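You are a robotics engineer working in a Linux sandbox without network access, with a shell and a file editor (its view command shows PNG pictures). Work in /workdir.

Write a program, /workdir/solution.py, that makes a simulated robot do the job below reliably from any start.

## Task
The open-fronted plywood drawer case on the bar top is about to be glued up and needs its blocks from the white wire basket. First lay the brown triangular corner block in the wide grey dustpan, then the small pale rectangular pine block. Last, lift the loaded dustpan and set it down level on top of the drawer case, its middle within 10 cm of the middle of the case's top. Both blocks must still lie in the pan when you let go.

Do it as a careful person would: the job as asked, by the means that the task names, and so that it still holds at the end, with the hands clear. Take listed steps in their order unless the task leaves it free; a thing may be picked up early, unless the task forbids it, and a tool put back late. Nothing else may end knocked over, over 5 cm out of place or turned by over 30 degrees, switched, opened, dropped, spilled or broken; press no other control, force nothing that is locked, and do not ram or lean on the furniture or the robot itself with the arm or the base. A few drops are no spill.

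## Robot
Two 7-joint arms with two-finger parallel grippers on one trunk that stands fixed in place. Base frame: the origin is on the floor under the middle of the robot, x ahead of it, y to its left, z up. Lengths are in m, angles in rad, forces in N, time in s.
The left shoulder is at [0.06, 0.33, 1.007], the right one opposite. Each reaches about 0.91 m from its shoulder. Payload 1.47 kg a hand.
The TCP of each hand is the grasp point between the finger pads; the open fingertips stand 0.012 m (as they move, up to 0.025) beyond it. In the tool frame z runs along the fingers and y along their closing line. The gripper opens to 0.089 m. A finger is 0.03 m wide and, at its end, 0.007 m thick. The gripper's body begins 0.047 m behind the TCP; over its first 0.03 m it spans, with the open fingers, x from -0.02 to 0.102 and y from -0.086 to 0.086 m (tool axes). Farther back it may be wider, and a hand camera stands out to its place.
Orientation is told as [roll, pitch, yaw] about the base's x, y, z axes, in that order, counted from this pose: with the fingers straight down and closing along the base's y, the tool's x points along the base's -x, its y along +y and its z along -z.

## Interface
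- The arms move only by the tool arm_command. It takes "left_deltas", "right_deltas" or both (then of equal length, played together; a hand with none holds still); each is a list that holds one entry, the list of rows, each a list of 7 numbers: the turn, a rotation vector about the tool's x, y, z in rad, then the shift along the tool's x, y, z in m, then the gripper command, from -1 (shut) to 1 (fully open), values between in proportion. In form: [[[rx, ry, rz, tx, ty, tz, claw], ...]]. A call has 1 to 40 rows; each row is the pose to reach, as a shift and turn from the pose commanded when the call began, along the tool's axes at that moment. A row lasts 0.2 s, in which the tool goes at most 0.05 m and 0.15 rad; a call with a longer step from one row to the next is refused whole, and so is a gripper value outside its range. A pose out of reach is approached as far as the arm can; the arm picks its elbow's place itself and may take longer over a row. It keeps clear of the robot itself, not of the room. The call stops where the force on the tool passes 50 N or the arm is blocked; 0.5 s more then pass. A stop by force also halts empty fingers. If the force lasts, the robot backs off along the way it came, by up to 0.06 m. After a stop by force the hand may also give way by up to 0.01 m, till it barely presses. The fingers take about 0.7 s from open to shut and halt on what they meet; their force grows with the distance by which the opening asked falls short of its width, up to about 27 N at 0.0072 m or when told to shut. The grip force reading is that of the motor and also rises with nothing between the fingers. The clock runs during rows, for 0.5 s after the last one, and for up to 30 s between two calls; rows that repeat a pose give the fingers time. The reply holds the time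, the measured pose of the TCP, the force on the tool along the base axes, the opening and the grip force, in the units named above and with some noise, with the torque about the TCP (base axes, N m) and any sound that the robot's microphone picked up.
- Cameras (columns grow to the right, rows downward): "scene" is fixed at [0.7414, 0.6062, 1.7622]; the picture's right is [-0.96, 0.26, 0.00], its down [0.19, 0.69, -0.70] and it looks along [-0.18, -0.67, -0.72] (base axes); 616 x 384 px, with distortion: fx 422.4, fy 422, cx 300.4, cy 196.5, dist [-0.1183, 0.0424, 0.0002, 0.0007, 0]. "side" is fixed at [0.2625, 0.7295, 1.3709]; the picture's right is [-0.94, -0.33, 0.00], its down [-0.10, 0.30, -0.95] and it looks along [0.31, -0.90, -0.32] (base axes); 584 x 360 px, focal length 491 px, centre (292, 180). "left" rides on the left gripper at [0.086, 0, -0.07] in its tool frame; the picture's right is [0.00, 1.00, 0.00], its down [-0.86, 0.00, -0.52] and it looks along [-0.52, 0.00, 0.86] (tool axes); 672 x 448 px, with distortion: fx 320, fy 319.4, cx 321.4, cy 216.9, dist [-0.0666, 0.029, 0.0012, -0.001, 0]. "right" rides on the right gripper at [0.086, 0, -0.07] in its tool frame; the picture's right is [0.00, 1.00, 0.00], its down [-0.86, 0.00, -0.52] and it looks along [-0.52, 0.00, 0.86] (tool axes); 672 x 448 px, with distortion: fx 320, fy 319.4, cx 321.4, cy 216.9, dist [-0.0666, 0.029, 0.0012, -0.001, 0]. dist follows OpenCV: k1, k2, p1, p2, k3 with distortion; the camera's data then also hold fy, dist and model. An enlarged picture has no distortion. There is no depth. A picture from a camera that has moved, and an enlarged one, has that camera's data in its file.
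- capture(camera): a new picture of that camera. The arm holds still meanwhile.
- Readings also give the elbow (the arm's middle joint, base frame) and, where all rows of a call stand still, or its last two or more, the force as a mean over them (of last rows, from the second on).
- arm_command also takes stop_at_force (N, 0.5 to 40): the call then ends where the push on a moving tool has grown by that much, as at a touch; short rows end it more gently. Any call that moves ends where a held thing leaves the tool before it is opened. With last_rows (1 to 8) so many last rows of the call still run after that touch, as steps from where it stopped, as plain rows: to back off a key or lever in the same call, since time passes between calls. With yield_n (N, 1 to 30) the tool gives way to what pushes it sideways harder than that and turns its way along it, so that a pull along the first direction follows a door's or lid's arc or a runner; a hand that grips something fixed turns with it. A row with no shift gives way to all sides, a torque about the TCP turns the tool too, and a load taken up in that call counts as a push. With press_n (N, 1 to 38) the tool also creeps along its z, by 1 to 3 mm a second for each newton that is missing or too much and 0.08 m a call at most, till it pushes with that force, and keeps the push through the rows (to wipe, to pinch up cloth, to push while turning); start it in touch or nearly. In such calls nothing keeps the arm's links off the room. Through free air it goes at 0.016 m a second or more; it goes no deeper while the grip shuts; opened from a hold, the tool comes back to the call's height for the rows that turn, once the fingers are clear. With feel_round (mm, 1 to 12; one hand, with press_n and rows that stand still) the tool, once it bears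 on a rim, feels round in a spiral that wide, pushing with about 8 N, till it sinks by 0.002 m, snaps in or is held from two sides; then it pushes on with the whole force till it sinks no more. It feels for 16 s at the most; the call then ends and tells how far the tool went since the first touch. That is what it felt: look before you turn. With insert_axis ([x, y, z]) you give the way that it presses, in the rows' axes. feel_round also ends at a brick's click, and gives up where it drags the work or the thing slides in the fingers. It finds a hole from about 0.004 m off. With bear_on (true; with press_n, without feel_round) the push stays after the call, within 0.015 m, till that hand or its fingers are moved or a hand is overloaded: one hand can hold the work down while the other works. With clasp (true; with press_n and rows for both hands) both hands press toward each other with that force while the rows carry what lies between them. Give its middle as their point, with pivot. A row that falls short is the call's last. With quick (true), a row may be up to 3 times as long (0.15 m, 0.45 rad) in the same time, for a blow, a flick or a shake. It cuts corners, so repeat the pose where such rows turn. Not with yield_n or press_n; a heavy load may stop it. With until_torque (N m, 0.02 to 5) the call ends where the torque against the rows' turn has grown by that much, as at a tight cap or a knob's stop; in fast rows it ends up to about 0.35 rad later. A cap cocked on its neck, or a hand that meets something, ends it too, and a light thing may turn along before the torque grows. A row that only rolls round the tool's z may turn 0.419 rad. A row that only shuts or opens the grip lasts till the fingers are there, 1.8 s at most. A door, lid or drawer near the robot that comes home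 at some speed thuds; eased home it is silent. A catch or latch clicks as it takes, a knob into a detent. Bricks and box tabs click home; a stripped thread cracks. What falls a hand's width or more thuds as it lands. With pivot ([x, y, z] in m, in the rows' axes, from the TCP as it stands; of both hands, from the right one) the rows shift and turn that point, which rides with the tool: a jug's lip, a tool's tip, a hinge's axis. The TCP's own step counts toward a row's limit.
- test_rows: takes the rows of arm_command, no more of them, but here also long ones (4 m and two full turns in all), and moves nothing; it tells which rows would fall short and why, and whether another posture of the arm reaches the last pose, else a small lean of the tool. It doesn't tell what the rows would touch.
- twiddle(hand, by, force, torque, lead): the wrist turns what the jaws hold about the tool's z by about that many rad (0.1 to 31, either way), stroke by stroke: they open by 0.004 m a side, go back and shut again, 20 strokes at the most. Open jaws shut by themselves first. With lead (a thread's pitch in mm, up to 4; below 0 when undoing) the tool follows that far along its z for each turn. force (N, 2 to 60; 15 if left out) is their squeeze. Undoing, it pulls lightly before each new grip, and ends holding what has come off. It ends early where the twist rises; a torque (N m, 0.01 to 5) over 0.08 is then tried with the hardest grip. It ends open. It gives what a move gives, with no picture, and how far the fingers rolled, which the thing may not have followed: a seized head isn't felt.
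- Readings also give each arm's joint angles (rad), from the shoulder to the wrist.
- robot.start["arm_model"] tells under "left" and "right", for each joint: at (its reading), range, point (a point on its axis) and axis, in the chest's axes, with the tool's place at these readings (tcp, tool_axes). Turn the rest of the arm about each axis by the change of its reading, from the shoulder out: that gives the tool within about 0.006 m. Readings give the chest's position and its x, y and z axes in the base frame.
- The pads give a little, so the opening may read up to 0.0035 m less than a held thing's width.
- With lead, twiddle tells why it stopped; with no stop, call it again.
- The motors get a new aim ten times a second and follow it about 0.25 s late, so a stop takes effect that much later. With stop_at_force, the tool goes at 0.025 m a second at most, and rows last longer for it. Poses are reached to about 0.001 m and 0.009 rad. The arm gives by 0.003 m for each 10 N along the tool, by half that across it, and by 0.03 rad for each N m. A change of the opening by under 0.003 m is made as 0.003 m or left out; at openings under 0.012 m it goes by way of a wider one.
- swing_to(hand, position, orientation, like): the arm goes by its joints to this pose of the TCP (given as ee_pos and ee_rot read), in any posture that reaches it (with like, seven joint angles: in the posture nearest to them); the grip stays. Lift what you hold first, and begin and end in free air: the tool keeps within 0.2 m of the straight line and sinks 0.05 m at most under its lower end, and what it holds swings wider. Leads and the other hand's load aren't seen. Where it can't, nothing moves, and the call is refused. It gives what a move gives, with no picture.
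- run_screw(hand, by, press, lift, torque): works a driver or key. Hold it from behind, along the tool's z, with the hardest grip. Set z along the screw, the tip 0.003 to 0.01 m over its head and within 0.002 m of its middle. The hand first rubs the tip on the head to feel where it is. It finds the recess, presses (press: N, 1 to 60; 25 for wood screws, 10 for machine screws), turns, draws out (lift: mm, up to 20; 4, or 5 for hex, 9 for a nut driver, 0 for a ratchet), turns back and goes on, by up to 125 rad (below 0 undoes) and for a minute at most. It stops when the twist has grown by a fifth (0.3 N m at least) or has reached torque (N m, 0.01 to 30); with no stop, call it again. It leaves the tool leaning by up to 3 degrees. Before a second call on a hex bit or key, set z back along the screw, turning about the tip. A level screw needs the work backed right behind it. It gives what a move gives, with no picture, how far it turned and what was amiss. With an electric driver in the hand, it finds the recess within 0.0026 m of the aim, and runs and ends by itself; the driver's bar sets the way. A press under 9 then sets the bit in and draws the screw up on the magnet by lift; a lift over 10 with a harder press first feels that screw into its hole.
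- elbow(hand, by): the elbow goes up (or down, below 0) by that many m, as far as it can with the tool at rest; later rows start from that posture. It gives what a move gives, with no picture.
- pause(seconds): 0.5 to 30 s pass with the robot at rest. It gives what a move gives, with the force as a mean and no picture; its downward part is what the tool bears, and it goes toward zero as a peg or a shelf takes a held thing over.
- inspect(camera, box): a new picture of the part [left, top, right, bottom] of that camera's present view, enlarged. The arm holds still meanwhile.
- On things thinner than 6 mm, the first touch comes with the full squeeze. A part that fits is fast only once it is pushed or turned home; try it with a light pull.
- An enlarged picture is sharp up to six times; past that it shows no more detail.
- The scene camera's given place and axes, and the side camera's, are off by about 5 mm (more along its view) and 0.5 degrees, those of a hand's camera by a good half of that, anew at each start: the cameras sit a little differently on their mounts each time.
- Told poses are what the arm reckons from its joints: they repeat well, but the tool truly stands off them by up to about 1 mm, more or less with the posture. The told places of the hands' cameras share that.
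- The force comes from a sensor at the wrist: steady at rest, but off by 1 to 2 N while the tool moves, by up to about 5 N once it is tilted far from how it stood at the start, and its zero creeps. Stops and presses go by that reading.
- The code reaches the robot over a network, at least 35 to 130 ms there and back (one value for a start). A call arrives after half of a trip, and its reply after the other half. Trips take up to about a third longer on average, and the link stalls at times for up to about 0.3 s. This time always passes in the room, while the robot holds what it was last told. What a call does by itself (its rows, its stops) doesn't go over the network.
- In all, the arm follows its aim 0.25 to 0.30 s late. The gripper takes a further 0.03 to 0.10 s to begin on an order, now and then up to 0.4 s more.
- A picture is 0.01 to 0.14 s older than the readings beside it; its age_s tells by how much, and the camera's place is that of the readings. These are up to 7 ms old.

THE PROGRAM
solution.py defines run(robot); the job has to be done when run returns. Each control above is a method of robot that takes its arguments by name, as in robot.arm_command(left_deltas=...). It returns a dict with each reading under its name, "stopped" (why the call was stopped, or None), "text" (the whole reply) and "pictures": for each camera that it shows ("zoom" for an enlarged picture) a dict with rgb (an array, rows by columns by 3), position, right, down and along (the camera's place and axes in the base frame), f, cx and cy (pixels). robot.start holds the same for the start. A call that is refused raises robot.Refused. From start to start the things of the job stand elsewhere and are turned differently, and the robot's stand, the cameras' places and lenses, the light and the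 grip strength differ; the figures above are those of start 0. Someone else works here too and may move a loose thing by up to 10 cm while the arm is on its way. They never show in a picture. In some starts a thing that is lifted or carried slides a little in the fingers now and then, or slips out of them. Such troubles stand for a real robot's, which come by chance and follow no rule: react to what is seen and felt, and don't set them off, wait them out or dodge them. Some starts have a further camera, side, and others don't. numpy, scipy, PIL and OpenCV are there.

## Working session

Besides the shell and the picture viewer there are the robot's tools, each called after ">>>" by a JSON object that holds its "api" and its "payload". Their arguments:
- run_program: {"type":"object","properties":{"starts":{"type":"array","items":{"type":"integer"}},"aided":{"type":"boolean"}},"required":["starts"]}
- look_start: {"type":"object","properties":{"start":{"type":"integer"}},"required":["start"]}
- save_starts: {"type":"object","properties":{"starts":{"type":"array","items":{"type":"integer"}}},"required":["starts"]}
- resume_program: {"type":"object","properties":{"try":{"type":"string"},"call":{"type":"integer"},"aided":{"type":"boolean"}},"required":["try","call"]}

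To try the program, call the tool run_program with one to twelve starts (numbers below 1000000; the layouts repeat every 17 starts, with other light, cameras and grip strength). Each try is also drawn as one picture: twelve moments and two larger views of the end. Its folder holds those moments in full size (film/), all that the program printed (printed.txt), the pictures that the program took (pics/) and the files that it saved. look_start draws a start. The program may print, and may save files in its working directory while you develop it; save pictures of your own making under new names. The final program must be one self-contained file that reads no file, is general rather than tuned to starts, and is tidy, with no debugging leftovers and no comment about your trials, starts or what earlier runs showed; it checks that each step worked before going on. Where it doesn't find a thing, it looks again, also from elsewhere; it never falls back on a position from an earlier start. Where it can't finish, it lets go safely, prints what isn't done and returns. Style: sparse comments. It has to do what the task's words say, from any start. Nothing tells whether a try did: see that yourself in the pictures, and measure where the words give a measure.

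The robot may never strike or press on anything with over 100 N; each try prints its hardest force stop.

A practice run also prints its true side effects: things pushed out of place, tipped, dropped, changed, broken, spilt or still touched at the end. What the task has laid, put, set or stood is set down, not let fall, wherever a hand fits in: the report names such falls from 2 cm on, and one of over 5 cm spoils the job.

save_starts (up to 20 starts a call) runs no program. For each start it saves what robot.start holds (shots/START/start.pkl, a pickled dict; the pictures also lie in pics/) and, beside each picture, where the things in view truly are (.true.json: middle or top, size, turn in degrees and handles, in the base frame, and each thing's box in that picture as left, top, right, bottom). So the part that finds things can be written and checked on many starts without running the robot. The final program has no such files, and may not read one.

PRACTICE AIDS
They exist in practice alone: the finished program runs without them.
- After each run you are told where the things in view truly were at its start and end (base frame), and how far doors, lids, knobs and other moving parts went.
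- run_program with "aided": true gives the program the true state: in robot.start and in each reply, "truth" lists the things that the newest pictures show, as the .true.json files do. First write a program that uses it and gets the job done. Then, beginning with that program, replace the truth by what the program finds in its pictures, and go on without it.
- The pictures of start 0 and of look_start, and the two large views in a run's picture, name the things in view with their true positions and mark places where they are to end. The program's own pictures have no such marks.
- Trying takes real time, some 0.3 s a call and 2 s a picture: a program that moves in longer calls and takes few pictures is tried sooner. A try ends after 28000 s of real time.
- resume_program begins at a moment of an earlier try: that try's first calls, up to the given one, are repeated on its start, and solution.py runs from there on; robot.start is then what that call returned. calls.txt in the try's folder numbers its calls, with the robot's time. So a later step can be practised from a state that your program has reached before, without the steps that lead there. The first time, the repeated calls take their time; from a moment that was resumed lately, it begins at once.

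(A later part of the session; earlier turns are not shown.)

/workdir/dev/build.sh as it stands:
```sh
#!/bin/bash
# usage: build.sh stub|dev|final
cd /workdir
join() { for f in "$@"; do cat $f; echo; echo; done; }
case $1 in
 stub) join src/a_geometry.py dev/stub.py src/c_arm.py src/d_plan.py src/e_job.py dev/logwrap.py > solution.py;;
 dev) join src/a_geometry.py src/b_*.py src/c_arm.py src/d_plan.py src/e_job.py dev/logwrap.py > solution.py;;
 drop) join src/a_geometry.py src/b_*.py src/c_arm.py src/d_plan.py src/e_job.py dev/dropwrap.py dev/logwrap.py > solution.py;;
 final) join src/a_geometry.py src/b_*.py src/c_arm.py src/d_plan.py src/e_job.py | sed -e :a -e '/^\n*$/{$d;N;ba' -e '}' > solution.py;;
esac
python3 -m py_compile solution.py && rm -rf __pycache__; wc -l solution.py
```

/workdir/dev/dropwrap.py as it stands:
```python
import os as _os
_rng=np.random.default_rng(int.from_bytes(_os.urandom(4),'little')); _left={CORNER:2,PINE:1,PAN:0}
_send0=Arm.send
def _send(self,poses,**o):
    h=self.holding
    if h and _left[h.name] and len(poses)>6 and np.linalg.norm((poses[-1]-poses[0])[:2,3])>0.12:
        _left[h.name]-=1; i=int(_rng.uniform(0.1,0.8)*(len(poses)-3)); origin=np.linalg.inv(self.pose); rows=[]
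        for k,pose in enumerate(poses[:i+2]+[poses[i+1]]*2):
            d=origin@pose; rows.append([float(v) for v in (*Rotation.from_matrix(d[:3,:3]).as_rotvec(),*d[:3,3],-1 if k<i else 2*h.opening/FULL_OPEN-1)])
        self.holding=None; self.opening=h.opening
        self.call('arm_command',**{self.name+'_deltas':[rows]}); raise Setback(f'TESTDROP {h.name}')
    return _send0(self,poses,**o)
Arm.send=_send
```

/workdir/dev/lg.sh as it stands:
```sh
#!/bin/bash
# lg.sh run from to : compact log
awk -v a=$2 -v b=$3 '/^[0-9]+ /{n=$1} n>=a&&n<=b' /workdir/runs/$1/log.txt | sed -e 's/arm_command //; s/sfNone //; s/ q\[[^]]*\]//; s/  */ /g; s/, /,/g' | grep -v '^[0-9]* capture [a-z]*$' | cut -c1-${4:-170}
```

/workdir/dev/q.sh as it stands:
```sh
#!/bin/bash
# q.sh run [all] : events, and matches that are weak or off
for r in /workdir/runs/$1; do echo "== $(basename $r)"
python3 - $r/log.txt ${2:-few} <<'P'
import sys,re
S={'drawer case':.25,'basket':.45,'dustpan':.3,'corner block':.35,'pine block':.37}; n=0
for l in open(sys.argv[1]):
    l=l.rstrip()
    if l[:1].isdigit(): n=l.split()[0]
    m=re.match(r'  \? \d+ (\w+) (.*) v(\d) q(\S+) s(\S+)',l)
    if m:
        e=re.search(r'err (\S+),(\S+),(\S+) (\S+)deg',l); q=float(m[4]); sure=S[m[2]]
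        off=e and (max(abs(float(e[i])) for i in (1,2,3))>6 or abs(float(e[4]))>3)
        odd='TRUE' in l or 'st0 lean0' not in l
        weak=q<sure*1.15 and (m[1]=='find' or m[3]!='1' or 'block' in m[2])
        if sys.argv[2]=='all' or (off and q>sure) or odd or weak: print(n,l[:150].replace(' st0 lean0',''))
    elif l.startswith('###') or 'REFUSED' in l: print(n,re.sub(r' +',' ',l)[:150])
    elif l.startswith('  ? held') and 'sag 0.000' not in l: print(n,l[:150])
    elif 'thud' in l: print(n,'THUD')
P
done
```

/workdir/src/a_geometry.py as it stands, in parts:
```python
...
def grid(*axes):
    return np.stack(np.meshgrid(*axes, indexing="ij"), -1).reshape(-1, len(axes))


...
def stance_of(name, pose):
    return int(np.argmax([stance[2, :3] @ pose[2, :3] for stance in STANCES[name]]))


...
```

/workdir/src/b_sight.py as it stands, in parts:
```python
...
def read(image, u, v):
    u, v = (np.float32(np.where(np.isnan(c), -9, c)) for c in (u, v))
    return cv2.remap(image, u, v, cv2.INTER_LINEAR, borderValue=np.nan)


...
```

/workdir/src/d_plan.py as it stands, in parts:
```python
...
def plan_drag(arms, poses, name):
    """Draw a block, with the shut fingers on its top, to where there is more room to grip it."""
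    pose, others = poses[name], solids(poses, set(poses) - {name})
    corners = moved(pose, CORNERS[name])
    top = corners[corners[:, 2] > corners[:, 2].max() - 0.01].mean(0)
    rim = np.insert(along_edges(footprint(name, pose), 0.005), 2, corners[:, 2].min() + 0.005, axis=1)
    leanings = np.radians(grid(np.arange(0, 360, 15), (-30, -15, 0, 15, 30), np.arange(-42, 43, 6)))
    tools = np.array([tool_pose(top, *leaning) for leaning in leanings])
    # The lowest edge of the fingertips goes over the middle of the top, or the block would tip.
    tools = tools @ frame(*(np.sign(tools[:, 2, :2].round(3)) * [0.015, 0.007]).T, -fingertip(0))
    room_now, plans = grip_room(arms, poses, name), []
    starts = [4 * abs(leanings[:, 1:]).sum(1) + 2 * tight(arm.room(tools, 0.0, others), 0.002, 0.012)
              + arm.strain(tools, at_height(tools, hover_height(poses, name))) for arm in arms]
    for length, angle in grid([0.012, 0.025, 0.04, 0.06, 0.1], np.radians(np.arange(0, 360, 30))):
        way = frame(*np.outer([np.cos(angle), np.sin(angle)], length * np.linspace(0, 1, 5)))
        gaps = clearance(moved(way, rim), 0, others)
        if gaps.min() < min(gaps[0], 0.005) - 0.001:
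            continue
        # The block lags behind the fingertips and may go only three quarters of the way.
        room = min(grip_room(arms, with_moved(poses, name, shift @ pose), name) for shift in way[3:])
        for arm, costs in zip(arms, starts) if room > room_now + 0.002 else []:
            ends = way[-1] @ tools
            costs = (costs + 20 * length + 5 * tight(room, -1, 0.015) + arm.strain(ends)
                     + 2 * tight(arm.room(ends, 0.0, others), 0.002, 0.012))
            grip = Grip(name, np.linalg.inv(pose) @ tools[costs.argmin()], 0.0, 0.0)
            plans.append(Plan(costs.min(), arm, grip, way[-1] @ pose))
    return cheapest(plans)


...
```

```bash
cd /workdir; dev/q.sh 023_start60 | grep '###' | cut -c1-150 | head -8; dev/lg.sh 023_start60 24 31 190 | grep -v '?' ; dev/lg.sh 023_start60 52 58 190 | grep -v '?'; dev/lg.sh 023_start60 610 645 170 | grep '~\|###\|sf' | cut -c1-170
```

```text
16 ### drag corner block left cost 0.82 grip [-0.05 0.074 0.019] [ -0. 16. -90.] open 0.000 goal [0.547 0.141 0.951] -14 () {}
44 ### drag corner block left cost 0.82 grip [-0.05 0.074 0.019] [ -0. 19. -90.] open 0.000 goal [0.551 0.141 0.951] -11 () {}
72 ### drag corner block left cost 0.87 grip [-0.05 0.074 0.019] [ -0. 40. -90.] open 0.000 goal [0.558 0.143 0.951] -5 () {}
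100 ### drag corner block left cost 0.92 grip [-0.05 0.074 0.019] [ -0. 64. -90.] open 0.000 goal [0.562 0.148 0.951] 4 () {}
128 ### drag corner block left cost 0.92 grip [-0.05 0.074 0.019] [ -0. 72. -90.] open 0.000 goal [0.566 0.15 0.951] 12 () {}
156 ### drag corner block left cost 0.64 grip [-0.05 0.074 0.019] [ -0. 74. -90.] open 0.000 goal [0.589 0.142 0.951] 14 () {}
184 ### drag corner block left cost 0.62 grip [-0.05 0.074 0.019] [ -0. 75. -90.] open 0.000 goal [0.588 0.143 0.951] 15 () {}
212 ### drag corner block left cost 0.62 grip [-0.05 0.074 0.019] [ -0. 75. -90.] open 0.000 goal [0.589 0.144 0.951] 15 () {}
24 left n15 sf3 t208.4 p[0.5124,0.1011,1.0242] r[ 0. 0. 149.] e1.29 gap0.0 F[0.0,-0.4,0.9] T[0.02,-0.01,0.0] stopped in row 15 (left hand): the force on the tool changed by as much as was as
 ~ corner block [0.561,0.086,0.951] yaw -99.0 tilt 90 z [0.901,1.001]
25 left n21 t213.2 p[0.492,0.1351,1.0226] r[ 0. 0. 149.] e1.30 gap0.0 F[-0.1,0.4,2.7] T[-0.05,0.04,-0.02] 
 ~ corner block [0.55,0.108,0.966] yaw 122.0 tilt 106 z [0.901,1.031]
26 left n7 t215.3 p[0.4924,0.1352,1.0819] r[ 0. 0. 149.] e1.30 gap0.0 F[0.3,0.2,-0.2] T[-0.03,0.04,-0.01] 
 ~ corner block [0.567,0.086,0.951] yaw -172.0 tilt 90 z [0.901,1.001]
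27 left n3 t216.5 p[0.4923,0.1353,1.1698] r[ 0. 0. 149.] e1.30 gap0.0 F[0.4,0.4,0.1] T[-0.06,0.05,-0.01] 
28 swing_to left n0 t219.0 p[0.451,0.259,1.4096] r[ 0. 57. -180.] e1.27 gap0.0 F[-0.4,1.2,-1.0] T[-0.12,-0.15,-0.18] 
29 left n1 t221.2 p[0.4497,0.2603,1.4103] r[ 0. 57. -180.] e1.27 gap0.0888 F[-0.3,1.2,-1.1] T[-0.11,-0.17,-0.17] 
30 swing_to right n0 t223.9 p[0.4498,-0.2592,1.4103] r[ 0. 57. 180.] e1.27 gap0.0888 F[-0.5,-0.5,0.1] T[0.06,-0.03,0.07] 
52 left n14 sf3 t303.0 p[0.5174,0.0967,1.0244] r[ 0. 0. 150.] e1.29 gap0.0 F[-0.2,-0.4,0.8] T[0.07,0.02,0.01] stopped in row 14 (left hand): the force on the tool changed by as much as was a
 ~ corner block [0.567,0.086,0.951] yaw -85.0 tilt 90 z [0.901,1.001]
53 left n21 t307.9 p[0.4976,0.132,1.0231] r[ 0. 0. 150.] e1.30 gap0.0 F[-0.2,0.0,3.1] T[0.01,0.04,0.0] 
 ~ corner block [0.557,0.109,0.965] yaw 121.0 tilt 108 z [0.901,1.029]
54 left n7 t309.9 p[0.4976,0.1321,1.0815] r[ 0. 0. 150.] e1.30 gap0.0 F[0.4,-0.7,0.0] T[0.09,0.05,0.0] 
 ~ corner block [0.577,0.088,0.951] yaw -164.0 tilt 90 z [0.901,1.001]
55 left n3 t311.2 p[0.4979,0.1317,1.1701] r[ 0. 0. 150.] e1.29 gap0.0 F[0.3,-0.4,0.2] T[0.05,0.02,-0.01] 
56 swing_to left n0 t313.6 p[0.451,0.2596,1.4089] r[ 0. 57. -180.] e1.27 gap0.0 F[-0.4,0.8,-1.1] T[-0.08,-0.19,-0.11] 
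57 left n1 t316.0 p[0.4498,0.2595,1.4101] r[ 0. 57. -180.] e1.27 gap0.0888 F[-0.5,0.9,-0.6] T[-0.09,-0.14,-0.12] 
58 swing_to right n0 t318.9 p[0.4499,-0.2596,1.4103] r[ 0. 57. -180.] e1.27 gap0.0888 F[-0.6,-0.2,0.0] T[0.04,-0.06,0.04] 
612 left n14 sf3 t2208.3 p[0.545,0.0934,1.0242] r[ 0. 0. 136.] e1.28 gap0.0 F[-0.5,-1.4,0.5] T[0.21,-0.04,0.01] stopped in row 14 (left hand): the force on the tool chang
 ~ corner block [0.594,0.103,0.951] yaw -78.0 tilt 90 z [0.901,1.001]
 ~ corner block [0.587,0.116,0.957] yaw 122.0 tilt 103 z [0.901,1.013]
 ~ corner block [0.594,0.108,0.951] yaw -153.0 tilt 90 z [0.901,1.001]
### load corner block right cost 14.59 grip [-0.007 0.02 0.019] [ 20. -0. -90.] open 0.050 goal [ 0.51 -0.243 0.948] 81 () {}
637 right n17 sf5 t2299.5 p[0.5883,0.1067,1.0295] r[ -0. 20. -163.] e1.23 gap0.0501 F[0.5,0.9,0.0] T[-0.12,0.08,-0.1] 
640 right n13 sf5 t2302.8 p[0.5886,0.1066,1.0051] r[ 0. 20. -163.] e1.23 gap0.0501 F[0.8,2.1,0.5] T[-0.3,0.06,-0.06] stopped in row 8 (right hand): the force on the tool 
 ~ corner block [0.594,0.107,0.951] yaw -147.0 tilt 90 z [0.901,1.001]
 ~ corner block [0.594,0.107,0.951] yaw -153.0 tilt 90 z [0.901,1.001]
### Setback: the right hand met something on its way.
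```

```bash
cd /workdir && python3 - <<'E'
p='/workdir/src/d_plan.py'; s=open(p).read()
s=s.replace('''    for length, angle in grid([0.012, 0.025, 0.04, 0.06, 0.1], np.radians(np.arange(0, 360, 30))):
''','''    # A block on a narrow side rocks back unless it is drawn far enough to fall flat.
    lengths = np.maximum([0.012, 0.025, 0.04, 0.06, 0.1], np.ptp(corners[:, 2]) * (stance_of(name, pose) > 0))
    for length, angle in grid(np.unique(lengths), np.radians(np.arange(0, 360, 30))):
''')
open(p,'w').write(s)
E
sed -n '/^def plan_drag/,/^def pan_grips/p' src/d_plan.py; dev/build.sh dev
```

```text
def plan_drag(arms, poses, name):
    """Draw a block, with the shut fingers on its top, to where there is more room to grip it."""
    pose, others = poses[name], solids(poses, set(poses) - {name})
    corners = moved(pose, CORNERS[name])
    top = corners[corners[:, 2] > corners[:, 2].max() - 0.01].mean(0)
    rim = np.insert(along_edges(footprint(name, pose), 0.005), 2, corners[:, 2].min() + 0.005, axis=1)
    leanings = np.radians(grid(np.arange(0, 360, 15), (-30, -15, 0, 15, 30), np.arange(-42, 43, 6)))
    tools = np.array([tool_pose(top, *leaning) for leaning in leanings])
    # The lowest edge of the fingertips goes over the middle of the top, or the block would tip.
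    tools = tools @ frame(*(np.sign(tools[:, 2, :2].round(3)) * [0.015, 0.007]).T, -fingertip(0))
    room_now, plans = grip_room(arms, poses, name), []
    starts = [4 * abs(leanings[:, 1:]).sum(1) + 2 * tight(arm.room(tools, 0.0, others), 0.002, 0.012)
              + arm.strain(tools, at_height(tools, hover_height(poses, name))) for arm in arms]
    # A block on a narrow side rocks back unless it is drawn far enough to fall flat.
    lengths = np.maximum([0.012, 0.025, 0.04, 0.06, 0.1], np.ptp(corners[:, 2]) * (stance_of(name, pose) > 0))
    for length, angle in grid(np.unique(lengths), np.radians(np.arange(0, 360, 30))):
        way = frame(*np.outer([np.cos(angle), np.sin(angle)], length * np.linspace(0, 1, 5)))
        gaps = clearance(moved(way, rim), 0, others)
        if gaps.min() < min(gaps[0], 0.005) - 0.001:
            continue
        # The block lags behind the fingertips and may go only three quarters of the way.
        room = min(grip_room(arms, with_moved(poses, name, shift @ pose), name) for shift in way[3:])
        for arm, costs in zip(arms, starts) if room > room_now + 0.002 else []:
            ends = way[-1] @ tools
            costs = (costs + 20 * length + 5 * tight(room, -1, 0.015) + arm.strain(ends)
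                     + 2 * tight(arm.room(ends, 0.0, others), 0.002, 0.012))
            grip = Grip(name, np.linalg.inv(pose) @ tools[costs.argmin()], 0.0, 0.0)
            plans.append(Plan(costs.min(), arm, grip, way[-1] @ pose))
    return cheapest(plans)


def pan_grips():
1339 solution.py
```

>>> {"api": "resume_program", "payload": {"try": "022_start60", "call": 59, "aided": true}}

```text
start 60: the program ran to its end; ended at 481 s after 168 calls; force stops 0; side effects: none; picture: runs/024_start60/film.png
truly, at the start (base frame, m): corner block middle [0.55, 0.14, 0.92], turned -90.0 degrees; dustpan middle [0.55, -0.211, 0.927], turned -174.0 degrees; pine block middle [0.55, 0.28, 0.91], turned 0.0 degrees; plywood drawer case middle [0.885, -0.18, 0.965], turned -88.0 degrees; freezer basket middle [0.55, 0.21, 0.98], turned 0.0 degrees
truly, at the end (base frame, m): corner block middle [0.837, -0.157, 1.059], turned 7.0 degrees; dustpan middle [0.87, -0.213, 1.068], turned 92.0 degrees; pine block middle [0.912, -0.181, 1.049], turned -163.0 degrees; plywood drawer case middle [0.885, -0.18, 0.965], turned -88.0 degrees; freezer basket middle [0.549, 0.209, 0.98], turned 0.0 degrees
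truly, parts that move: started screw slides from 0 (shut) to 16 (open) mm: 0.1 at the start, 0.1 to 0.1 on the way, 0.1 at the end; tape measure lock slides from 0 (shut) to 13 (open) mm: 0 at the start, 0 to 0 on the way, 0 at the end; tape hook slides from 0 (shut) to 600 (open) mm: -0 at the start, -0 to -0 on the way, -0 at the end; short bar clamp trigger turns from 0 (shut) to 24 (open) degrees: -0 at the start, -0 to -0 on the way, -0 at the end; short bar clamp release button slides from 0 (shut) to 3 (open) mm: -0 at the start, -0 to -0 on the way, -0 at the end; short bar clamp jaw slides from 0 (shut) to 167 (open) mm: 15 at the start, 15 to 15 on the way, 15 at the end; cordless driver trigger slides from 0 (shut) to 8 (open) mm: -0 at the start, -0 to -0 on the way, -0 at the end; dishwasher door turns from 0 (shut) to 88 (open) degrees: 0 at the start, 0 to 0 on the way, 0 at the end
[16] drag corner block
[55] Setback: the corner block slipped out of the fingers.
[87] Setback: the corner block slipped out of the fingers.
[168] Done: both blocks lie in the pan, which stands on the middle of the case.
```

>>> {"api": "resume_program", "payload": {"try": "022_start53", "call": 64, "aided": true}}

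```text
start 53: the program ran to its end; ended at 400 s after 162 calls; force stops 0; side effects: corner block was dropped, not set down; picture: runs/025_start53/film.png
truly, at the start (base frame, m): corner block middle [0.495, 0.187, 0.92], turned -90.0 degrees; dustpan middle [0.503, -0.13, 0.927], turned 94.0 degrees; pine block middle [0.487, 0.328, 0.91], turned 1.0 degrees; plywood drawer case middle [0.86, -0.108, 0.965], turned 76.0 degrees; freezer basket middle [0.489, 0.258, 0.98], turned 1.0 degrees; dishwasher start button middle [0.35, -0.22, 0.819], slid to -0.0 (shut 0.0, open 0.002); heavy program button middle [0.35, 0.042, 0.815], slid to -0.0 (shut 0.0, open 0.002); normal program button middle [0.35, 0.019, 0.815], slid to -0.0 (shut 0.0, open 0.002); eco program button middle [0.35, -0.005, 0.815], slid to -0.0 (shut 0.0, open 0.002)
truly, at the end (base frame, m): corner block middle [0.878, -0.179, 1.058], turned -108.0 degrees; dustpan middle [0.829, -0.107, 1.068], turned -4.0 degrees; pine block middle [0.882, -0.069, 1.049], turned -167.0 degrees; plywood drawer case middle [0.86, -0.108, 0.965], turned 76.0 degrees; freezer basket middle [0.489, 0.258, 0.98], turned 1.0 degrees
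truly, parts that move: dishwasher start button slides from 0 (shut) to 2 (open) mm: -0 at the start, -0 to -0 on the way, -0 at the end; heavy program button slides from 0 (shut) to 2 (open) mm: -0 at the start, -0 to -0 on the way, -0 at the end; normal program button slides from 0 (shut) to 2 (open) mm: -0 at the start, -0 to -0 on the way, -0 at the end; eco program button slides from 0 (shut) to 2 (open) mm: -0 at the start, -0 to -0 on the way, -0 at the end; tape hook slides from 0 (shut) to 600 (open) mm: -0 at the start, -0 to -0 on the way, -0 at the end; tape measure lock slides from 0 (shut) to 13 (open) mm: 0 at the start, 0 to 0 on the way, 0 at the end; glass program button slides from 0 (shut) to 2 (open) mm: -0 at the start, -0 to -0 on the way, -0 at the end; rapid program button slides from 0 (shut) to 2 (open) mm: -0 at the start, -0 to -0 on the way, -0 at the end
[8] drag corner block
[30] drag corner block
[57] Setback: the corner block has moved.
[162] Done: both blocks lie in the pan, which stands on the middle of the case.
```

>>> {"api": "resume_program", "payload": {"try": "022_start52", "call": 85, "aided": true}}

```text
start 52: the program ran to its end; ended at 349 s after 112 calls; force stops 0; side effects: none; picture: runs/026_start52/film.png
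truly, at the start (base frame, m): corner block middle [0.4, -0.06, 0.92], turned -90.0 degrees; dustpan middle [0.417, -0.456, 0.927], turned -80.0 degrees; pine block middle [0.4, 0.08, 0.91], turned 0.0 degrees; plywood drawer case middle [0.815, -0.454, 0.965], turned -93.0 degrees; freezer basket middle [0.4, 0.01, 0.98], turned 0.0 degrees; tape hook middle [0.433, 0.238, 0.917], slid to -0.0 (shut 0.0, open 0.6); tape measure lock middle [0.48, 0.234, 0.917], slid to 0.0 (shut 0.0, open 0.013); half driven screw middle [0.726, -0.641, 1.041], slid to 0.0097 (shut 0.0, open 0.016)
truly, at the end (base frame, m): corner block middle [0.792, -0.451, 1.04], turned 27.0 degrees; dustpan middle [0.818, -0.412, 1.067], turned -92.0 degrees; pine block middle [0.86, -0.497, 1.05], turned -179.0 degrees; plywood drawer case middle [0.815, -0.454, 0.965], turned -93.0 degrees; short bar clamp release button middle [0.539, 0.418, 0.927], slid to -0.0 (shut 0.0, open 0.003)
truly, parts that move: tape hook slides from 0 (shut) to 600 (open) mm: -0 at the start, -0 to -0 on the way, -0 at the end; tape measure lock slides from 0 (shut) to 13 (open) mm: 0 at the start, 0 to 0 on the way, 0 at the end; half driven screw slides from 0 (shut) to 16 (open) mm: 9.7 at the start, 9.7 to 9.7 on the way, 9.7 at the end; started screw slides from 0 (shut) to 16 (open) mm: 0.1 at the start, 0.1 to 0.1 on the way, 0.1 at the end; dishwasher door turns from 0 (shut) to 88 (open) degrees: 0 at the start, 0 to 0 on the way, 0 at the end; short bar clamp release button slides from 0 (shut) to 3 (open) mm: -0 at the start, -0 to -0 on the way, -0 at the end; misplaced screw slides from 0 (shut) to 16 (open) mm: 16 at the start, 16 to 16 on the way, 16 at the end; short bar clamp trigger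 turns from 0 (shut) to 24 (open) degrees: -0 at the start, -0 to -0 on the way, -0 at the end
[112] Done: both blocks lie in the pan, which stands on the middle of the case.
```

```bash
cd /workdir; ls; wc -l src/*; cat dev/build.sh; ls runs | tail -20
```

```text
dev
pics
runs
shots
solution.py
src
start0
  214 src/a_geometry.py
  209 src/b_sight.py
  137 src/b_track.py
  219 src/c_arm.py
  296 src/d_plan.py
  177 src/e_job.py
 1252 total
#!/bin/bash
# usage: build.sh stub|dev|final
cd /workdir
join() { for f in "$@"; do cat $f; echo; echo; done; }
case $1 in
 stub) join src/a_geometry.py dev/stub.py src/c_arm.py src/d_plan.py src/e_job.py dev/logwrap.py > solution.py;;
 dev) join src/a_geometry.py src/b_*.py src/c_arm.py src/d_plan.py src/e_job.py dev/logwrap.py > solution.py;;
 drop) join src/a_geometry.py src/b_*.py src/c_arm.py src/d_plan.py src/e_job.py dev/dropwrap.py dev/logwrap.py > solution.py;;
 final) join src/a_geometry.py src/b_*.py src/c_arm.py src/d_plan.py src/e_job.py | sed -e :a -e '/^\n*$/{$d;N;ba' -e '}' > solution.py;;
esac
python3 -m py_compile solution.py && rm -rf __pycache__; wc -l solution.py
020_start41
021_start37
021_start42
021_start43
021_start44
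021_start46
021_start47
021_start48
021_start49
021_start51
022_start52
022_start53
022_start54
022_start57
022_start58
022_start60
023_start60
024_start60
025_start53
026_start52
```

```bash
cd /workdir; cat src/a_geometry.py src/b_sight.py
```

```text
"""Lay the corner block, then the pine block, in the dustpan and set the pan on the drawer case."""
from contextlib import suppress
from dataclasses import dataclass, replace
from functools import cache
from itertools import product

import cv2
import numpy as np
from scipy.spatial import ConvexHull
from scipy.spatial.transform import Rotation

BAR = 0.895             # height of the bar top
CRUISE = 1.17           # TCP height that clears everything on the bar
FULL_OPEN = 0.0887
CASE_HEIGHT = 0.14
SCREW_HEIGHT = 0.025    # screws may stand proud near the ends of the case's top
BASKET_FLOOR, BASKET_RIM, BASKET_TOP = 0.006, 0.154, 0.172
PAN_BACK, PAN_STRIP, PAN_LIP, PAN_SIDE = -0.043, 0.126, 0.1685, 0.12
PAN_FLOOR, PAN_WALL, PAN_TOP = 0.003, 0.047, 0.064
HANDLE_END, HANDLE_RADIUS, HANDLE_AXIS = -0.17, 0.011, 0.047
CORNER, PINE, PAN, BASKET, CASE = "corner block", "pine block", "dustpan", "basket", "drawer case"
BLOCKS = (CORNER, PINE)
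UPRIGHT, SHIFTING, FREE = (1, 1, 0, 0, 0, 1), (1, 1, 1, 0, 0, 0), (1, 1, 1, 1, 1, 1)


class Setback(Exception):
    """A step did not go as planned."""


class Displaced(Setback):
    """A thing is no longer where the plan has it."""


# ---------------------------------------------------------------- geometry

def frame(x=0.0, y=0.0, z=0.0, yaw=0.0):
    """An upright frame, or a stack of them."""
    c, s = np.cos(yaw), np.sin(yaw)
    entries = np.stack(np.broadcast_arrays(c, -s, 0, x, s, c, 0, y, 0, 0, 1, z, 0, 0, 0, 1), -1)
    return entries.reshape(*entries.shape[:-1], 4, 4)


def grid(*axes):
    return np.stack(np.meshgrid(*axes, indexing="ij"), -1).reshape(-1, len(axes))


def tool_pose(position, heading, tilt=0.0, roll=0.0):
    """The hand camera lies toward heading; tilt swings the fingers that way."""
    pose = frame(*position)
    pose[:3, :3] = Rotation.from_euler("ZYX", [heading, -tilt, roll]).as_matrix() * [1, -1, -1]
    return pose


def tool_angles(pose):
    return Rotation.from_matrix(pose[:3, :3] * [1, -1, -1]).as_euler("ZYX") * [1, -1, 1]


def yaw_of(pose):
    return np.arctan2(pose[..., 1, 0], pose[..., 0, 0])


def wrap(angle):
    return (angle + np.pi) % (2 * np.pi) - np.pi


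def unit(vectors):
    return vectors / np.linalg.norm(vectors, axis=-1, keepdims=True)


def raised(pose, by):
    return frame(z=by) @ pose


def at_height(pose, z):
    pose = pose.copy()
    pose[..., 2, 3] = z
    return pose


def nudged(poses, steps):
    """Poses shifted, and turned about their own origins, by steps of six numbers."""
    turns = Rotation.from_rotvec(steps[..., 3:].reshape(-1, 3)).as_matrix().reshape(*steps.shape[:-1], 3, 3)
    result = np.broadcast_to(poses, (*steps.shape[:-1], 4, 4)).copy()
    result[..., :3, :3] = turns @ result[..., :3, :3]
    result[..., :3, 3] += steps[..., :3]
    return result


def moved(pose, points):
    """Points (n x 2 or n x 3) of a frame, or of a stack of frames, in the parent frame."""
    k = points.shape[-1]
    return points @ np.swapaxes(pose[..., :k, :k], -1, -2) + pose[..., None, :k, 3]


def apart(a, b):
    """Distance and angle between two poses."""
    turn = Rotation.from_matrix(a[:3, :3].T @ b[:3, :3]).magnitude()
    return np.linalg.norm(a[:3, 3] - b[:3, 3]), turn


def box(x0, x1, y0, y1):
    return np.array([[x0, y0], [x1, y0], [x1, y1], [x0, y1]], float)


def along_edges(polygon, step):
    ends = zip(polygon, np.roll(polygon, -1, axis=0))
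    return np.vstack([np.linspace(a, b, int(np.linalg.norm(b - a) / step) + 1, endpoint=False)
                      for a, b in ends])


def outside(polygon, points):
    """How far points lie outside a convex, counter-clockwise polygon (below 0: inside)."""
    edges = np.roll(polygon, -1, axis=0) - polygon
    normals = unit(edges[:, ::-1] * [1, -1])
    return (points[..., :2] @ normals.T - (normals * polygon).sum(1)).max(-1)


OUTLINE = {
    CORNER: np.array([[-0.05, -0.05], [0.05, -0.05], [-0.05, 0.05]]),
    PINE: box(-0.0575, 0.0575, -0.0175, 0.0175),
    PAN: box(PAN_BACK, PAN_LIP, -PAN_SIDE, PAN_SIDE),
    BASKET: box(-0.1, 0.1, -0.18, 0.18),
    CASE: box(-0.2, 0.2, -0.13, 0.13),
}
HEIGHT = {CORNER: 0.038, PINE: 0.019, PAN: PAN_WALL, BASKET: BASKET_RIM, CASE: CASE_HEIGHT}
CORNERS = {name: np.array([[*xy, z] for xy in OUTLINE[name] for z in (0, HEIGHT[name])]) for name in OUTLINE}
HANDLE = box(HANDLE_END, PAN_BACK, -HANDLE_RADIUS, HANDLE_RADIUS)
WALLS = {
    PAN: [(box(PAN_BACK, PAN_BACK + 0.012, -PAN_SIDE, PAN_SIDE), PAN_WALL), (HANDLE, PAN_TOP),
          (box(PAN_BACK, PAN_LIP, -PAN_SIDE, 0.003 - PAN_SIDE), PAN_WALL),
          (box(PAN_BACK, PAN_LIP, PAN_SIDE - 0.003, PAN_SIDE), PAN_WALL)],
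    BASKET: [(box(-0.104, -0.097, -0.18, 0.18), BASKET_RIM), (box(0.097, 0.104, -0.18, 0.18), BASKET_RIM),
             (box(-0.1, 0.1, -0.197, -0.177), BASKET_TOP), (box(-0.1, 0.1, 0.177, 0.197), BASKET_TOP)],
}


def resting(name, roll, yaw):
    """The pose in which a thing that is turned like this stands on the origin."""
    pose = np.eye(4)
    pose[:3, :3] = Rotation.from_euler("zx", [yaw, roll], degrees=True).as_matrix()
    corners = moved(pose, CORNERS[name])
    pose[:3, 3] = -np.append(corners[:, :2].mean(0), corners[:, 2].min())
    return pose


# A block lies flat, unless it has tumbled onto a narrow side.
STANCES = {CORNER: [resting(CORNER, 0, 0), resting(CORNER, 90, 0), resting(CORNER, 90, -135)],
           PINE: [resting(PINE, 0, 0), resting(PINE, 90, 0)],
           PAN: [frame()], BASKET: [frame()], CASE: [frame()]}


def stance_of(name, pose):
    return int(np.argmax([stance[2, :3] @ pose[2, :3] for stance in STANCES[name]]))


def footprint(name, pose):
    corners = moved(pose, CORNERS[name])[:, :2]
    return corners[ConvexHull(corners).vertices]


def lean(name, pose):
    return np.arccos(min(max(stance[2, :3] @ pose[2, :3] for stance in STANCES[name]), 1))


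def displacement(name, a, b):
    gaps = moved(a, CORNERS[name])[:, None] - moved(b, CORNERS[name])
    return np.linalg.norm(gaps, axis=-1).min(1).max()


def solids(poses, names):
    """The named things as upright prisms: outline and height of the top."""
    prisms = []
    for name in names:
        pose = poses[name]
        if name in WALLS:
            prisms += [(moved(pose, outline), pose[2, 3] + top) for outline, top in WALLS[name]]
        else:
            prisms.append((footprint(name, pose), moved(pose, CORNERS[name])[:, 2].max()))
    return prisms


def clearance(points, radii, prisms):
    gap = np.full(points.shape[:-1], 1.0)
    for outline, top in prisms:
        gap = np.minimum(gap, np.maximum(outside(outline, points), points[..., 2] - top))
    return (gap - radii).min(-1)


def fingertip(opening):
    """How far the fingertips stand beyond the TCP; they advance on an arc as they shut."""
    return np.sqrt(0.055 ** 2 - (opening / 2 - 0.009) ** 2) - 0.03


@cache
def hand_spheres(opening):
    """Centres (tool frame) and radii of spheres that cover the hand."""
    y, tip = opening / 2, fingertip(opening)
    limbs = [((0, -0.032, -0.069), (0, 0.032, -0.069), 0.024),
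             ((0, -0.02, -0.105), (0, 0.02, -0.105), 0.036),
             ((0, -0.013, -0.16), (0, 0.013, -0.16), 0.04),
             ((0, 0, -0.2), (0, 0, -0.25), 0.048),
             ((0.04, 0, -0.125), (0.085, 0, -0.093), 0.009)]
    for s in (-1, 1):
        limbs += [((-0.049, s * 0.012, -0.088), (-0.049, s * 0.012, -0.116), 0.008),
                  ((0.097, s * 0.006, -0.075), (0.105, s * 0.006, -0.09), 0.008),
                  ((-0.012, s * (y + 0.0035), tip - 0.003), (0.012, s * (y + 0.0035), tip - 0.003), 0.004),
                  ((-0.009, s * (y + 0.007), tip - 0.018), (0.009, s * (y + 0.007), tip - 0.018), 0.007),
                  ((-0.008, s * (y + 0.009), tip - 0.04), (0.008, s * (y + 0.009), tip - 0.04), 0.009),
                  ((0, s * (y + 0.012), tip - 0.05), (0, s * (y + 0.035), tip - 0.083), 0.009)]
    spheres = np.array([[*centre, r] for a, b, r in limbs
                        for centre in np.linspace(a, b, int(np.linalg.norm(np.subtract(a, b)) / (2 * r)) + 2)])
    return spheres[:, :3], spheres[:, 3]


# ---------------------------------------------------------------- sight

def ramp(values, low, high):
    return np.clip((values - low) / (high - low), 0, 1)


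def thin_grey(light, warmth):
    grey = ramp(warmth, -0.01, -0.11) * ramp(light, -0.9, -0.6)
    return 6 * cv2.morphologyEx(grey, cv2.MORPH_TOPHAT, np.ones((21, 21)))


# Cues are worked out from log brightness and warmth of colour, both relative to the bar top.
CUES = {
    "brown": lambda light, warmth: 3 * ramp(warmth, 0.15, 0.42) * ramp(warmth, 0.95, 0.75),
    "pale": lambda light, warmth: 2.5 * ramp(warmth, -0.01, 0.11) * ramp(warmth, 0.6, 0.4),
    "bright": lambda light, warmth: 5 * ramp(light, -0.7, 0.0) * ramp(warmth, -0.1, 0.05),
    "yellow": lambda light, warmth: 6 * ramp(warmth, -0.15, 0.35),
    "grey": lambda light, warmth: 2 * ramp(warmth, 0.05, -0.12) + 3 * ramp(light, 0, -1.2),
    "black": lambda light, warmth: 3 * ramp(light, -0.8, -1.8),
    "wire": thin_grey,
}


class View:
    """An undistorted picture with its camera."""

    def __init__(self, picture):
        f, cx, cy = picture["f"], picture["cx"], picture["cy"]
        lens = np.array([[f, 0, cx], [0, picture.get("fy", f), cy], [0, 0, 1]])
        rgb = cv2.undistort(np.float32(picture["rgb"]), lens, np.array(picture.get("dist", [0.0] * 5)))
        logs = np.log(cv2.GaussianBlur(rgb, (0, 0), 0.7) + 8)
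        self.light, self.warmth = logs.mean(2), logs @ np.float32([0.5, 0.5, -1])
        self.f, self.position = f, np.array(picture["position"])
        self.rays = lens @ np.array([picture["right"], picture["down"], picture["along"]])
        self.hidden = np.zeros(rgb.shape[:2], np.uint8)
        self.maps = {}

    def pixels(self, points):
        """Columns and rows of points; NaN behind the camera."""
        u, v, depth = ((points - self.position) @ self.rays.T).T
        return np.array([u, v]) / np.where(depth > 0.01, depth, np.nan)

    def colours(self, points):
        u, v = self.pixels(points)
        return [read(self.masked(image), u[None], v[None])[0] for image in (self.light, self.warmth)]

    def bar_colour(self):
        light, warmth = self.colours(grid(np.arange(0.45, 1, 0.02), np.arange(-0.8, 0.8, 0.02), [BAR]))
        lit = light > np.nanpercentile(light, 75) - 0.25
        return np.median(light[lit]), np.median(warmth[lit])

    def balance(self, light, warmth):
        self.light -= light
        self.warmth -= warmth

    def hide(self, corners):
        pixels = self.pixels(corners).T
        if np.isfinite(pixels).all():
            cv2.fillConvexPoly(self.hidden, cv2.convexHull(np.ascontiguousarray(pixels, np.int32)), 1)
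        self.maps.clear()

    def masked(self, image):
        return np.where(self.hidden, np.float32("nan"), image)

    def cue(self, name, blur):
        if (name, blur) not in self.maps:
            image = CUES[name](self.light, self.warmth)
            self.maps[name, blur] = self.masked(cv2.GaussianBlur(image, (0, 0), blur) if blur else image)
        return self.maps[name, blur]


def read(image, u, v):
    u, v = (np.float32(np.where(np.isnan(c), -9, c)) for c in (u, v))
    return cv2.remap(image, u, v, cv2.INTER_LINEAR, borderValue=np.nan)


class Edges:
    """Short pieces of edge, each between two faces whose tone in one cue is known."""

    def __init__(self, cue, edges, step, inset=1.0, outset=0.0, doubt=0.3):
        self.cue, self.inset, self.outset, self.doubt = cue, inset, outset, doubt
        pieces = []
        for a, b, left, right in edges:
            stops = np.linspace([*a, 1], [*b, 1], max(round(np.linalg.norm(np.subtract(a, b)) / step), 1) + 1)
            faces = [value for normal, tone in (left, right) for value in (*normal, -np.dot(normal, a), tone)]
            pieces += [[*start, *end, *faces] for start, end in zip(stops, stops[1:])]
        self.starts, self.ends, self.left, self.right = np.split(np.float32(pieces).T, [4, 8, 13])

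    def evidence(self, view, poses, reach):
        """For each pose: the length of edge borne out less the length missed, and the length in sight."""
        eye = np.float32(np.linalg.inv(poses) @ [*view.position, 1])
        tone = (eye @ self.left[:4] >= 0) * self.left[4] - (eye @ self.right[:4] >= 0) * self.right[4]
        camera = np.float32(np.column_stack([view.rays, -view.rays @ view.position]) @ poses).transpose(1, 0, 2)
        a, b = camera @ self.starts, camera @ self.ends
        scale = view.f / np.where(np.minimum(a[2], b[2]) > 0.03, a[2], np.nan)
        a, b = a[:2] / a[2], b[:2] / b[2]
        middle, length = (a + b) / 2, np.hypot(*(b - a)) + 1e-6
        inward = np.array([b[1] - a[1], a[0] - b[0]]) * (np.sign(tone) / length)
        offset = np.maximum(reach * scale, 1.5)
        image = view.cue(self.cue, int(0.4 * reach * view.f / np.median(np.linalg.norm(eye[:, :3], axis=1))))
        contrast = np.tanh(read(image, *(middle + inward * (offset * self.inset)))
                           - read(image, *(middle - inward * (offset + self.outset * scale))))
        weight = abs(tone) * length / scale
        return np.array([np.nansum(weight * (contrast - self.doubt), 1), np.nansum(weight * np.isfinite(contrast), 1)])


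def prism_edges(outline, low, high, top=1.0, side=1.0, up=(0, 0, 1), axes=(0, 1, 2)):
    """Edges of a prism with the normals and tones of their faces; those that face up have the tone top."""
    under, over = (np.column_stack([outline, [z] * len(outline)])[:, axes] for z in (low, high))
    faces = [over, under[::-1]] + [[under[i - 1], under[i], over[i], over[i - 1]] for i in range(len(outline))]
    sides = {}
    for face in faces:
        normal = unit(np.cross(face[1] - face[0], face[2] - face[1]))
        for i in range(len(face)):
            sides[tuple(face[i - 1]), tuple(face[i])] = normal, top if normal @ up > 0.5 else side
    return [(a, b, sides[a, b], sides[b, a]) for a, b in sides if a < b and sides[a, b][1] + sides[b, a][1]]


def flat_edges(outline, z):
    return [((*outline[i - 1], z), (*outline[i], z), ((0, 0, 0), 1.0), ((0, 0, 0), 0.0)) for i in range(len(outline))]


class Looks:
    """How a thing shows in pictures: its edges, the length of them that one good view holds, and its radius."""

    def __init__(self, parts, length, radius, step=None, period=2 * np.pi, stance=np.eye(4)):
        self.parts, self.length, self.radius, self.step, self.period, self.stance = parts, length, radius, step, period, stance

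    def evidence(self, views, poses, reach):
        chunks = [sum(part.evidence(view, poses[i:i + 4000], reach) for part in self.parts for view in views)
                  for i in range(0, len(poses), 4000)]
        return np.hstack(chunks) / self.length

    def refine(self, views, poses, reach, freedom=UPRIGHT, finest=0.0015):
        """The best match near any of the poses."""
        random = np.random.default_rng(0)
        spread = 0.7 * np.multiply(freedom, [1, 1, 1] + [1 / self.radius] * 3)
        for reach in np.geomspace(reach, finest, 10):
            steps = random.normal(size=(len(poses), 60 * sum(freedom), 6)) * spread * reach
            support = self.evidence(views, nudged(poses[:, None], steps).reshape(-1, 4, 4), reach)[0]
            best = np.argsort(-support.reshape(len(poses), -1))[:, :15, None]
            poses = nudged(poses, np.take_along_axis(steps, best, 1).mean(1))
            support, seen = self.evidence(views, poses, max(reach, 2 * finest))
            poses = poses[np.argsort(-support)[:max(round(0.75 * len(poses)), 1)]]
        seen = seen[support.argmax()]
        return Match(poses[0], support.max() / max(seen, 0.6), seen)

    def search(self, views, near, spread, ground):
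        """The best match within spread (x, y) of a pose, standing at the heights ground(places)."""
        base = near @ np.linalg.inv(self.stance)
        spots = grid(*(np.arange(-half, half, self.step) for half in spread),
                     np.arange(-self.period / 2, self.period / 2, self.step / self.radius))
        spots += [*base[:2, 3], yaw_of(base)]
        poses = frame(*spots.T[:2], ground(spots), spots[:, 2]) @ self.stance
        support = self.evidence(views, poses, 0.8 * self.step)[0]
        seeds = []
        for _ in range(16):
            seeds.append(support.argmax())
            dx, dy, turn = (spots - spots[seeds[-1]]).T
            support[(np.hypot(dx, dy) < 1.9 * self.step) & (abs(wrap(turn)) < 0.5)] = -np.inf
        return self.refine(views, poses[seeds], 0.8 * self.step)


@dataclass
class Match:
    pose: np.ndarray
    quality: float      # about 0.5 for a true match and 0 for none
    seen: float         # how much of the thing was in sight, in good views


def block_looks(name, stance):
    shape = OUTLINE[name], 0, HEIGHT[name]
    if name == CORNER:
        return Looks([Edges("brown", prism_edges(*shape), 0.015)], 0.36, 0.05, 0.012, stance=stance)
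    # The pine's faint tint spills into its shadow, so only the bright top has sharp edges.
    return Looks([Edges("pale", prism_edges(*shape), 0.015, inset=1.7, outset=0.007),
                  Edges("bright", prism_edges(*shape, side=0, up=stance[2, :3]), 0.015)], 0.6, 0.05, 0.01, np.pi, stance)


def pan_looks():
    profile = np.array([[0, PAN_BACK], [PAN_WALL, PAN_BACK], [PAN_WALL, 0.006], [PAN_FLOOR, PAN_LIP], [0, PAN_LIP]])
    return Looks([Edges("grey", prism_edges(profile, -PAN_SIDE, PAN_SIDE, side=0.25, axes=(1, 2, 0)), 0.025),
                  Edges("grey", flat_edges(HANDLE, HANDLE_AXIS), 0.02, inset=0.5),
                  Edges("black", flat_edges(box(PAN_STRIP, PAN_LIP, -PAN_SIDE, PAN_SIDE), PAN_FLOOR), 0.03)],
                 1.8, 0.14, 0.025)


def basket_looks():
    wires = [[(x, -0.16), (x, 0.16)] for x in (-0.099, 0.099)] + [[(-0.08, y), (0.08, y)] for y in (-0.179, 0.179)]
    edges = [edge for wire in wires for z in (0.003, BASKET_RIM - 0.003) for edge in flat_edges(wire, z)]
    return Looks([Edges("wire", edges, 0.04, inset=0, outset=0.006, doubt=0.05)], 3.8, 0.18, 0.02, np.pi)


def pad_looks(opening):
    y, tip = opening / 2 + 0.0008, fingertip(opening)
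    pads = [prism_edges(box(-0.015, 0.015, low, low + 0.007), tip - 0.037, tip) for low in (y, -y - 0.007)]
    return Looks([Edges("black", pad, 0.004) for pad in pads], 0.2, 0.05)


def finger_hulls(opening):
    y, tip = opening / 2, fingertip(opening)
    sections = [(0.009, 0.001), (0.014, -0.038), (0.04, -0.075)]
    return [np.array([[x, side * (y + out), tip + z] for thickness, z in sections[i:i + 2]
                      for x in (-0.017, 0.017) for out in (0, thickness)]) for side in (-1, 1) for i in (0, 1)]


LOOKS = {name: [block_looks(name, stance) for stance in STANCES[name]] for name in BLOCKS}
LOOKS[PAN], LOOKS[BASKET] = [pan_looks()], [basket_looks()]
LOOKS[CASE] = [Looks([Edges("yellow", prism_edges(OUTLINE[CASE], 0, CASE_HEIGHT, top=0.3), 0.03)], 1.2, 0.2, 0.03, np.pi)]
```

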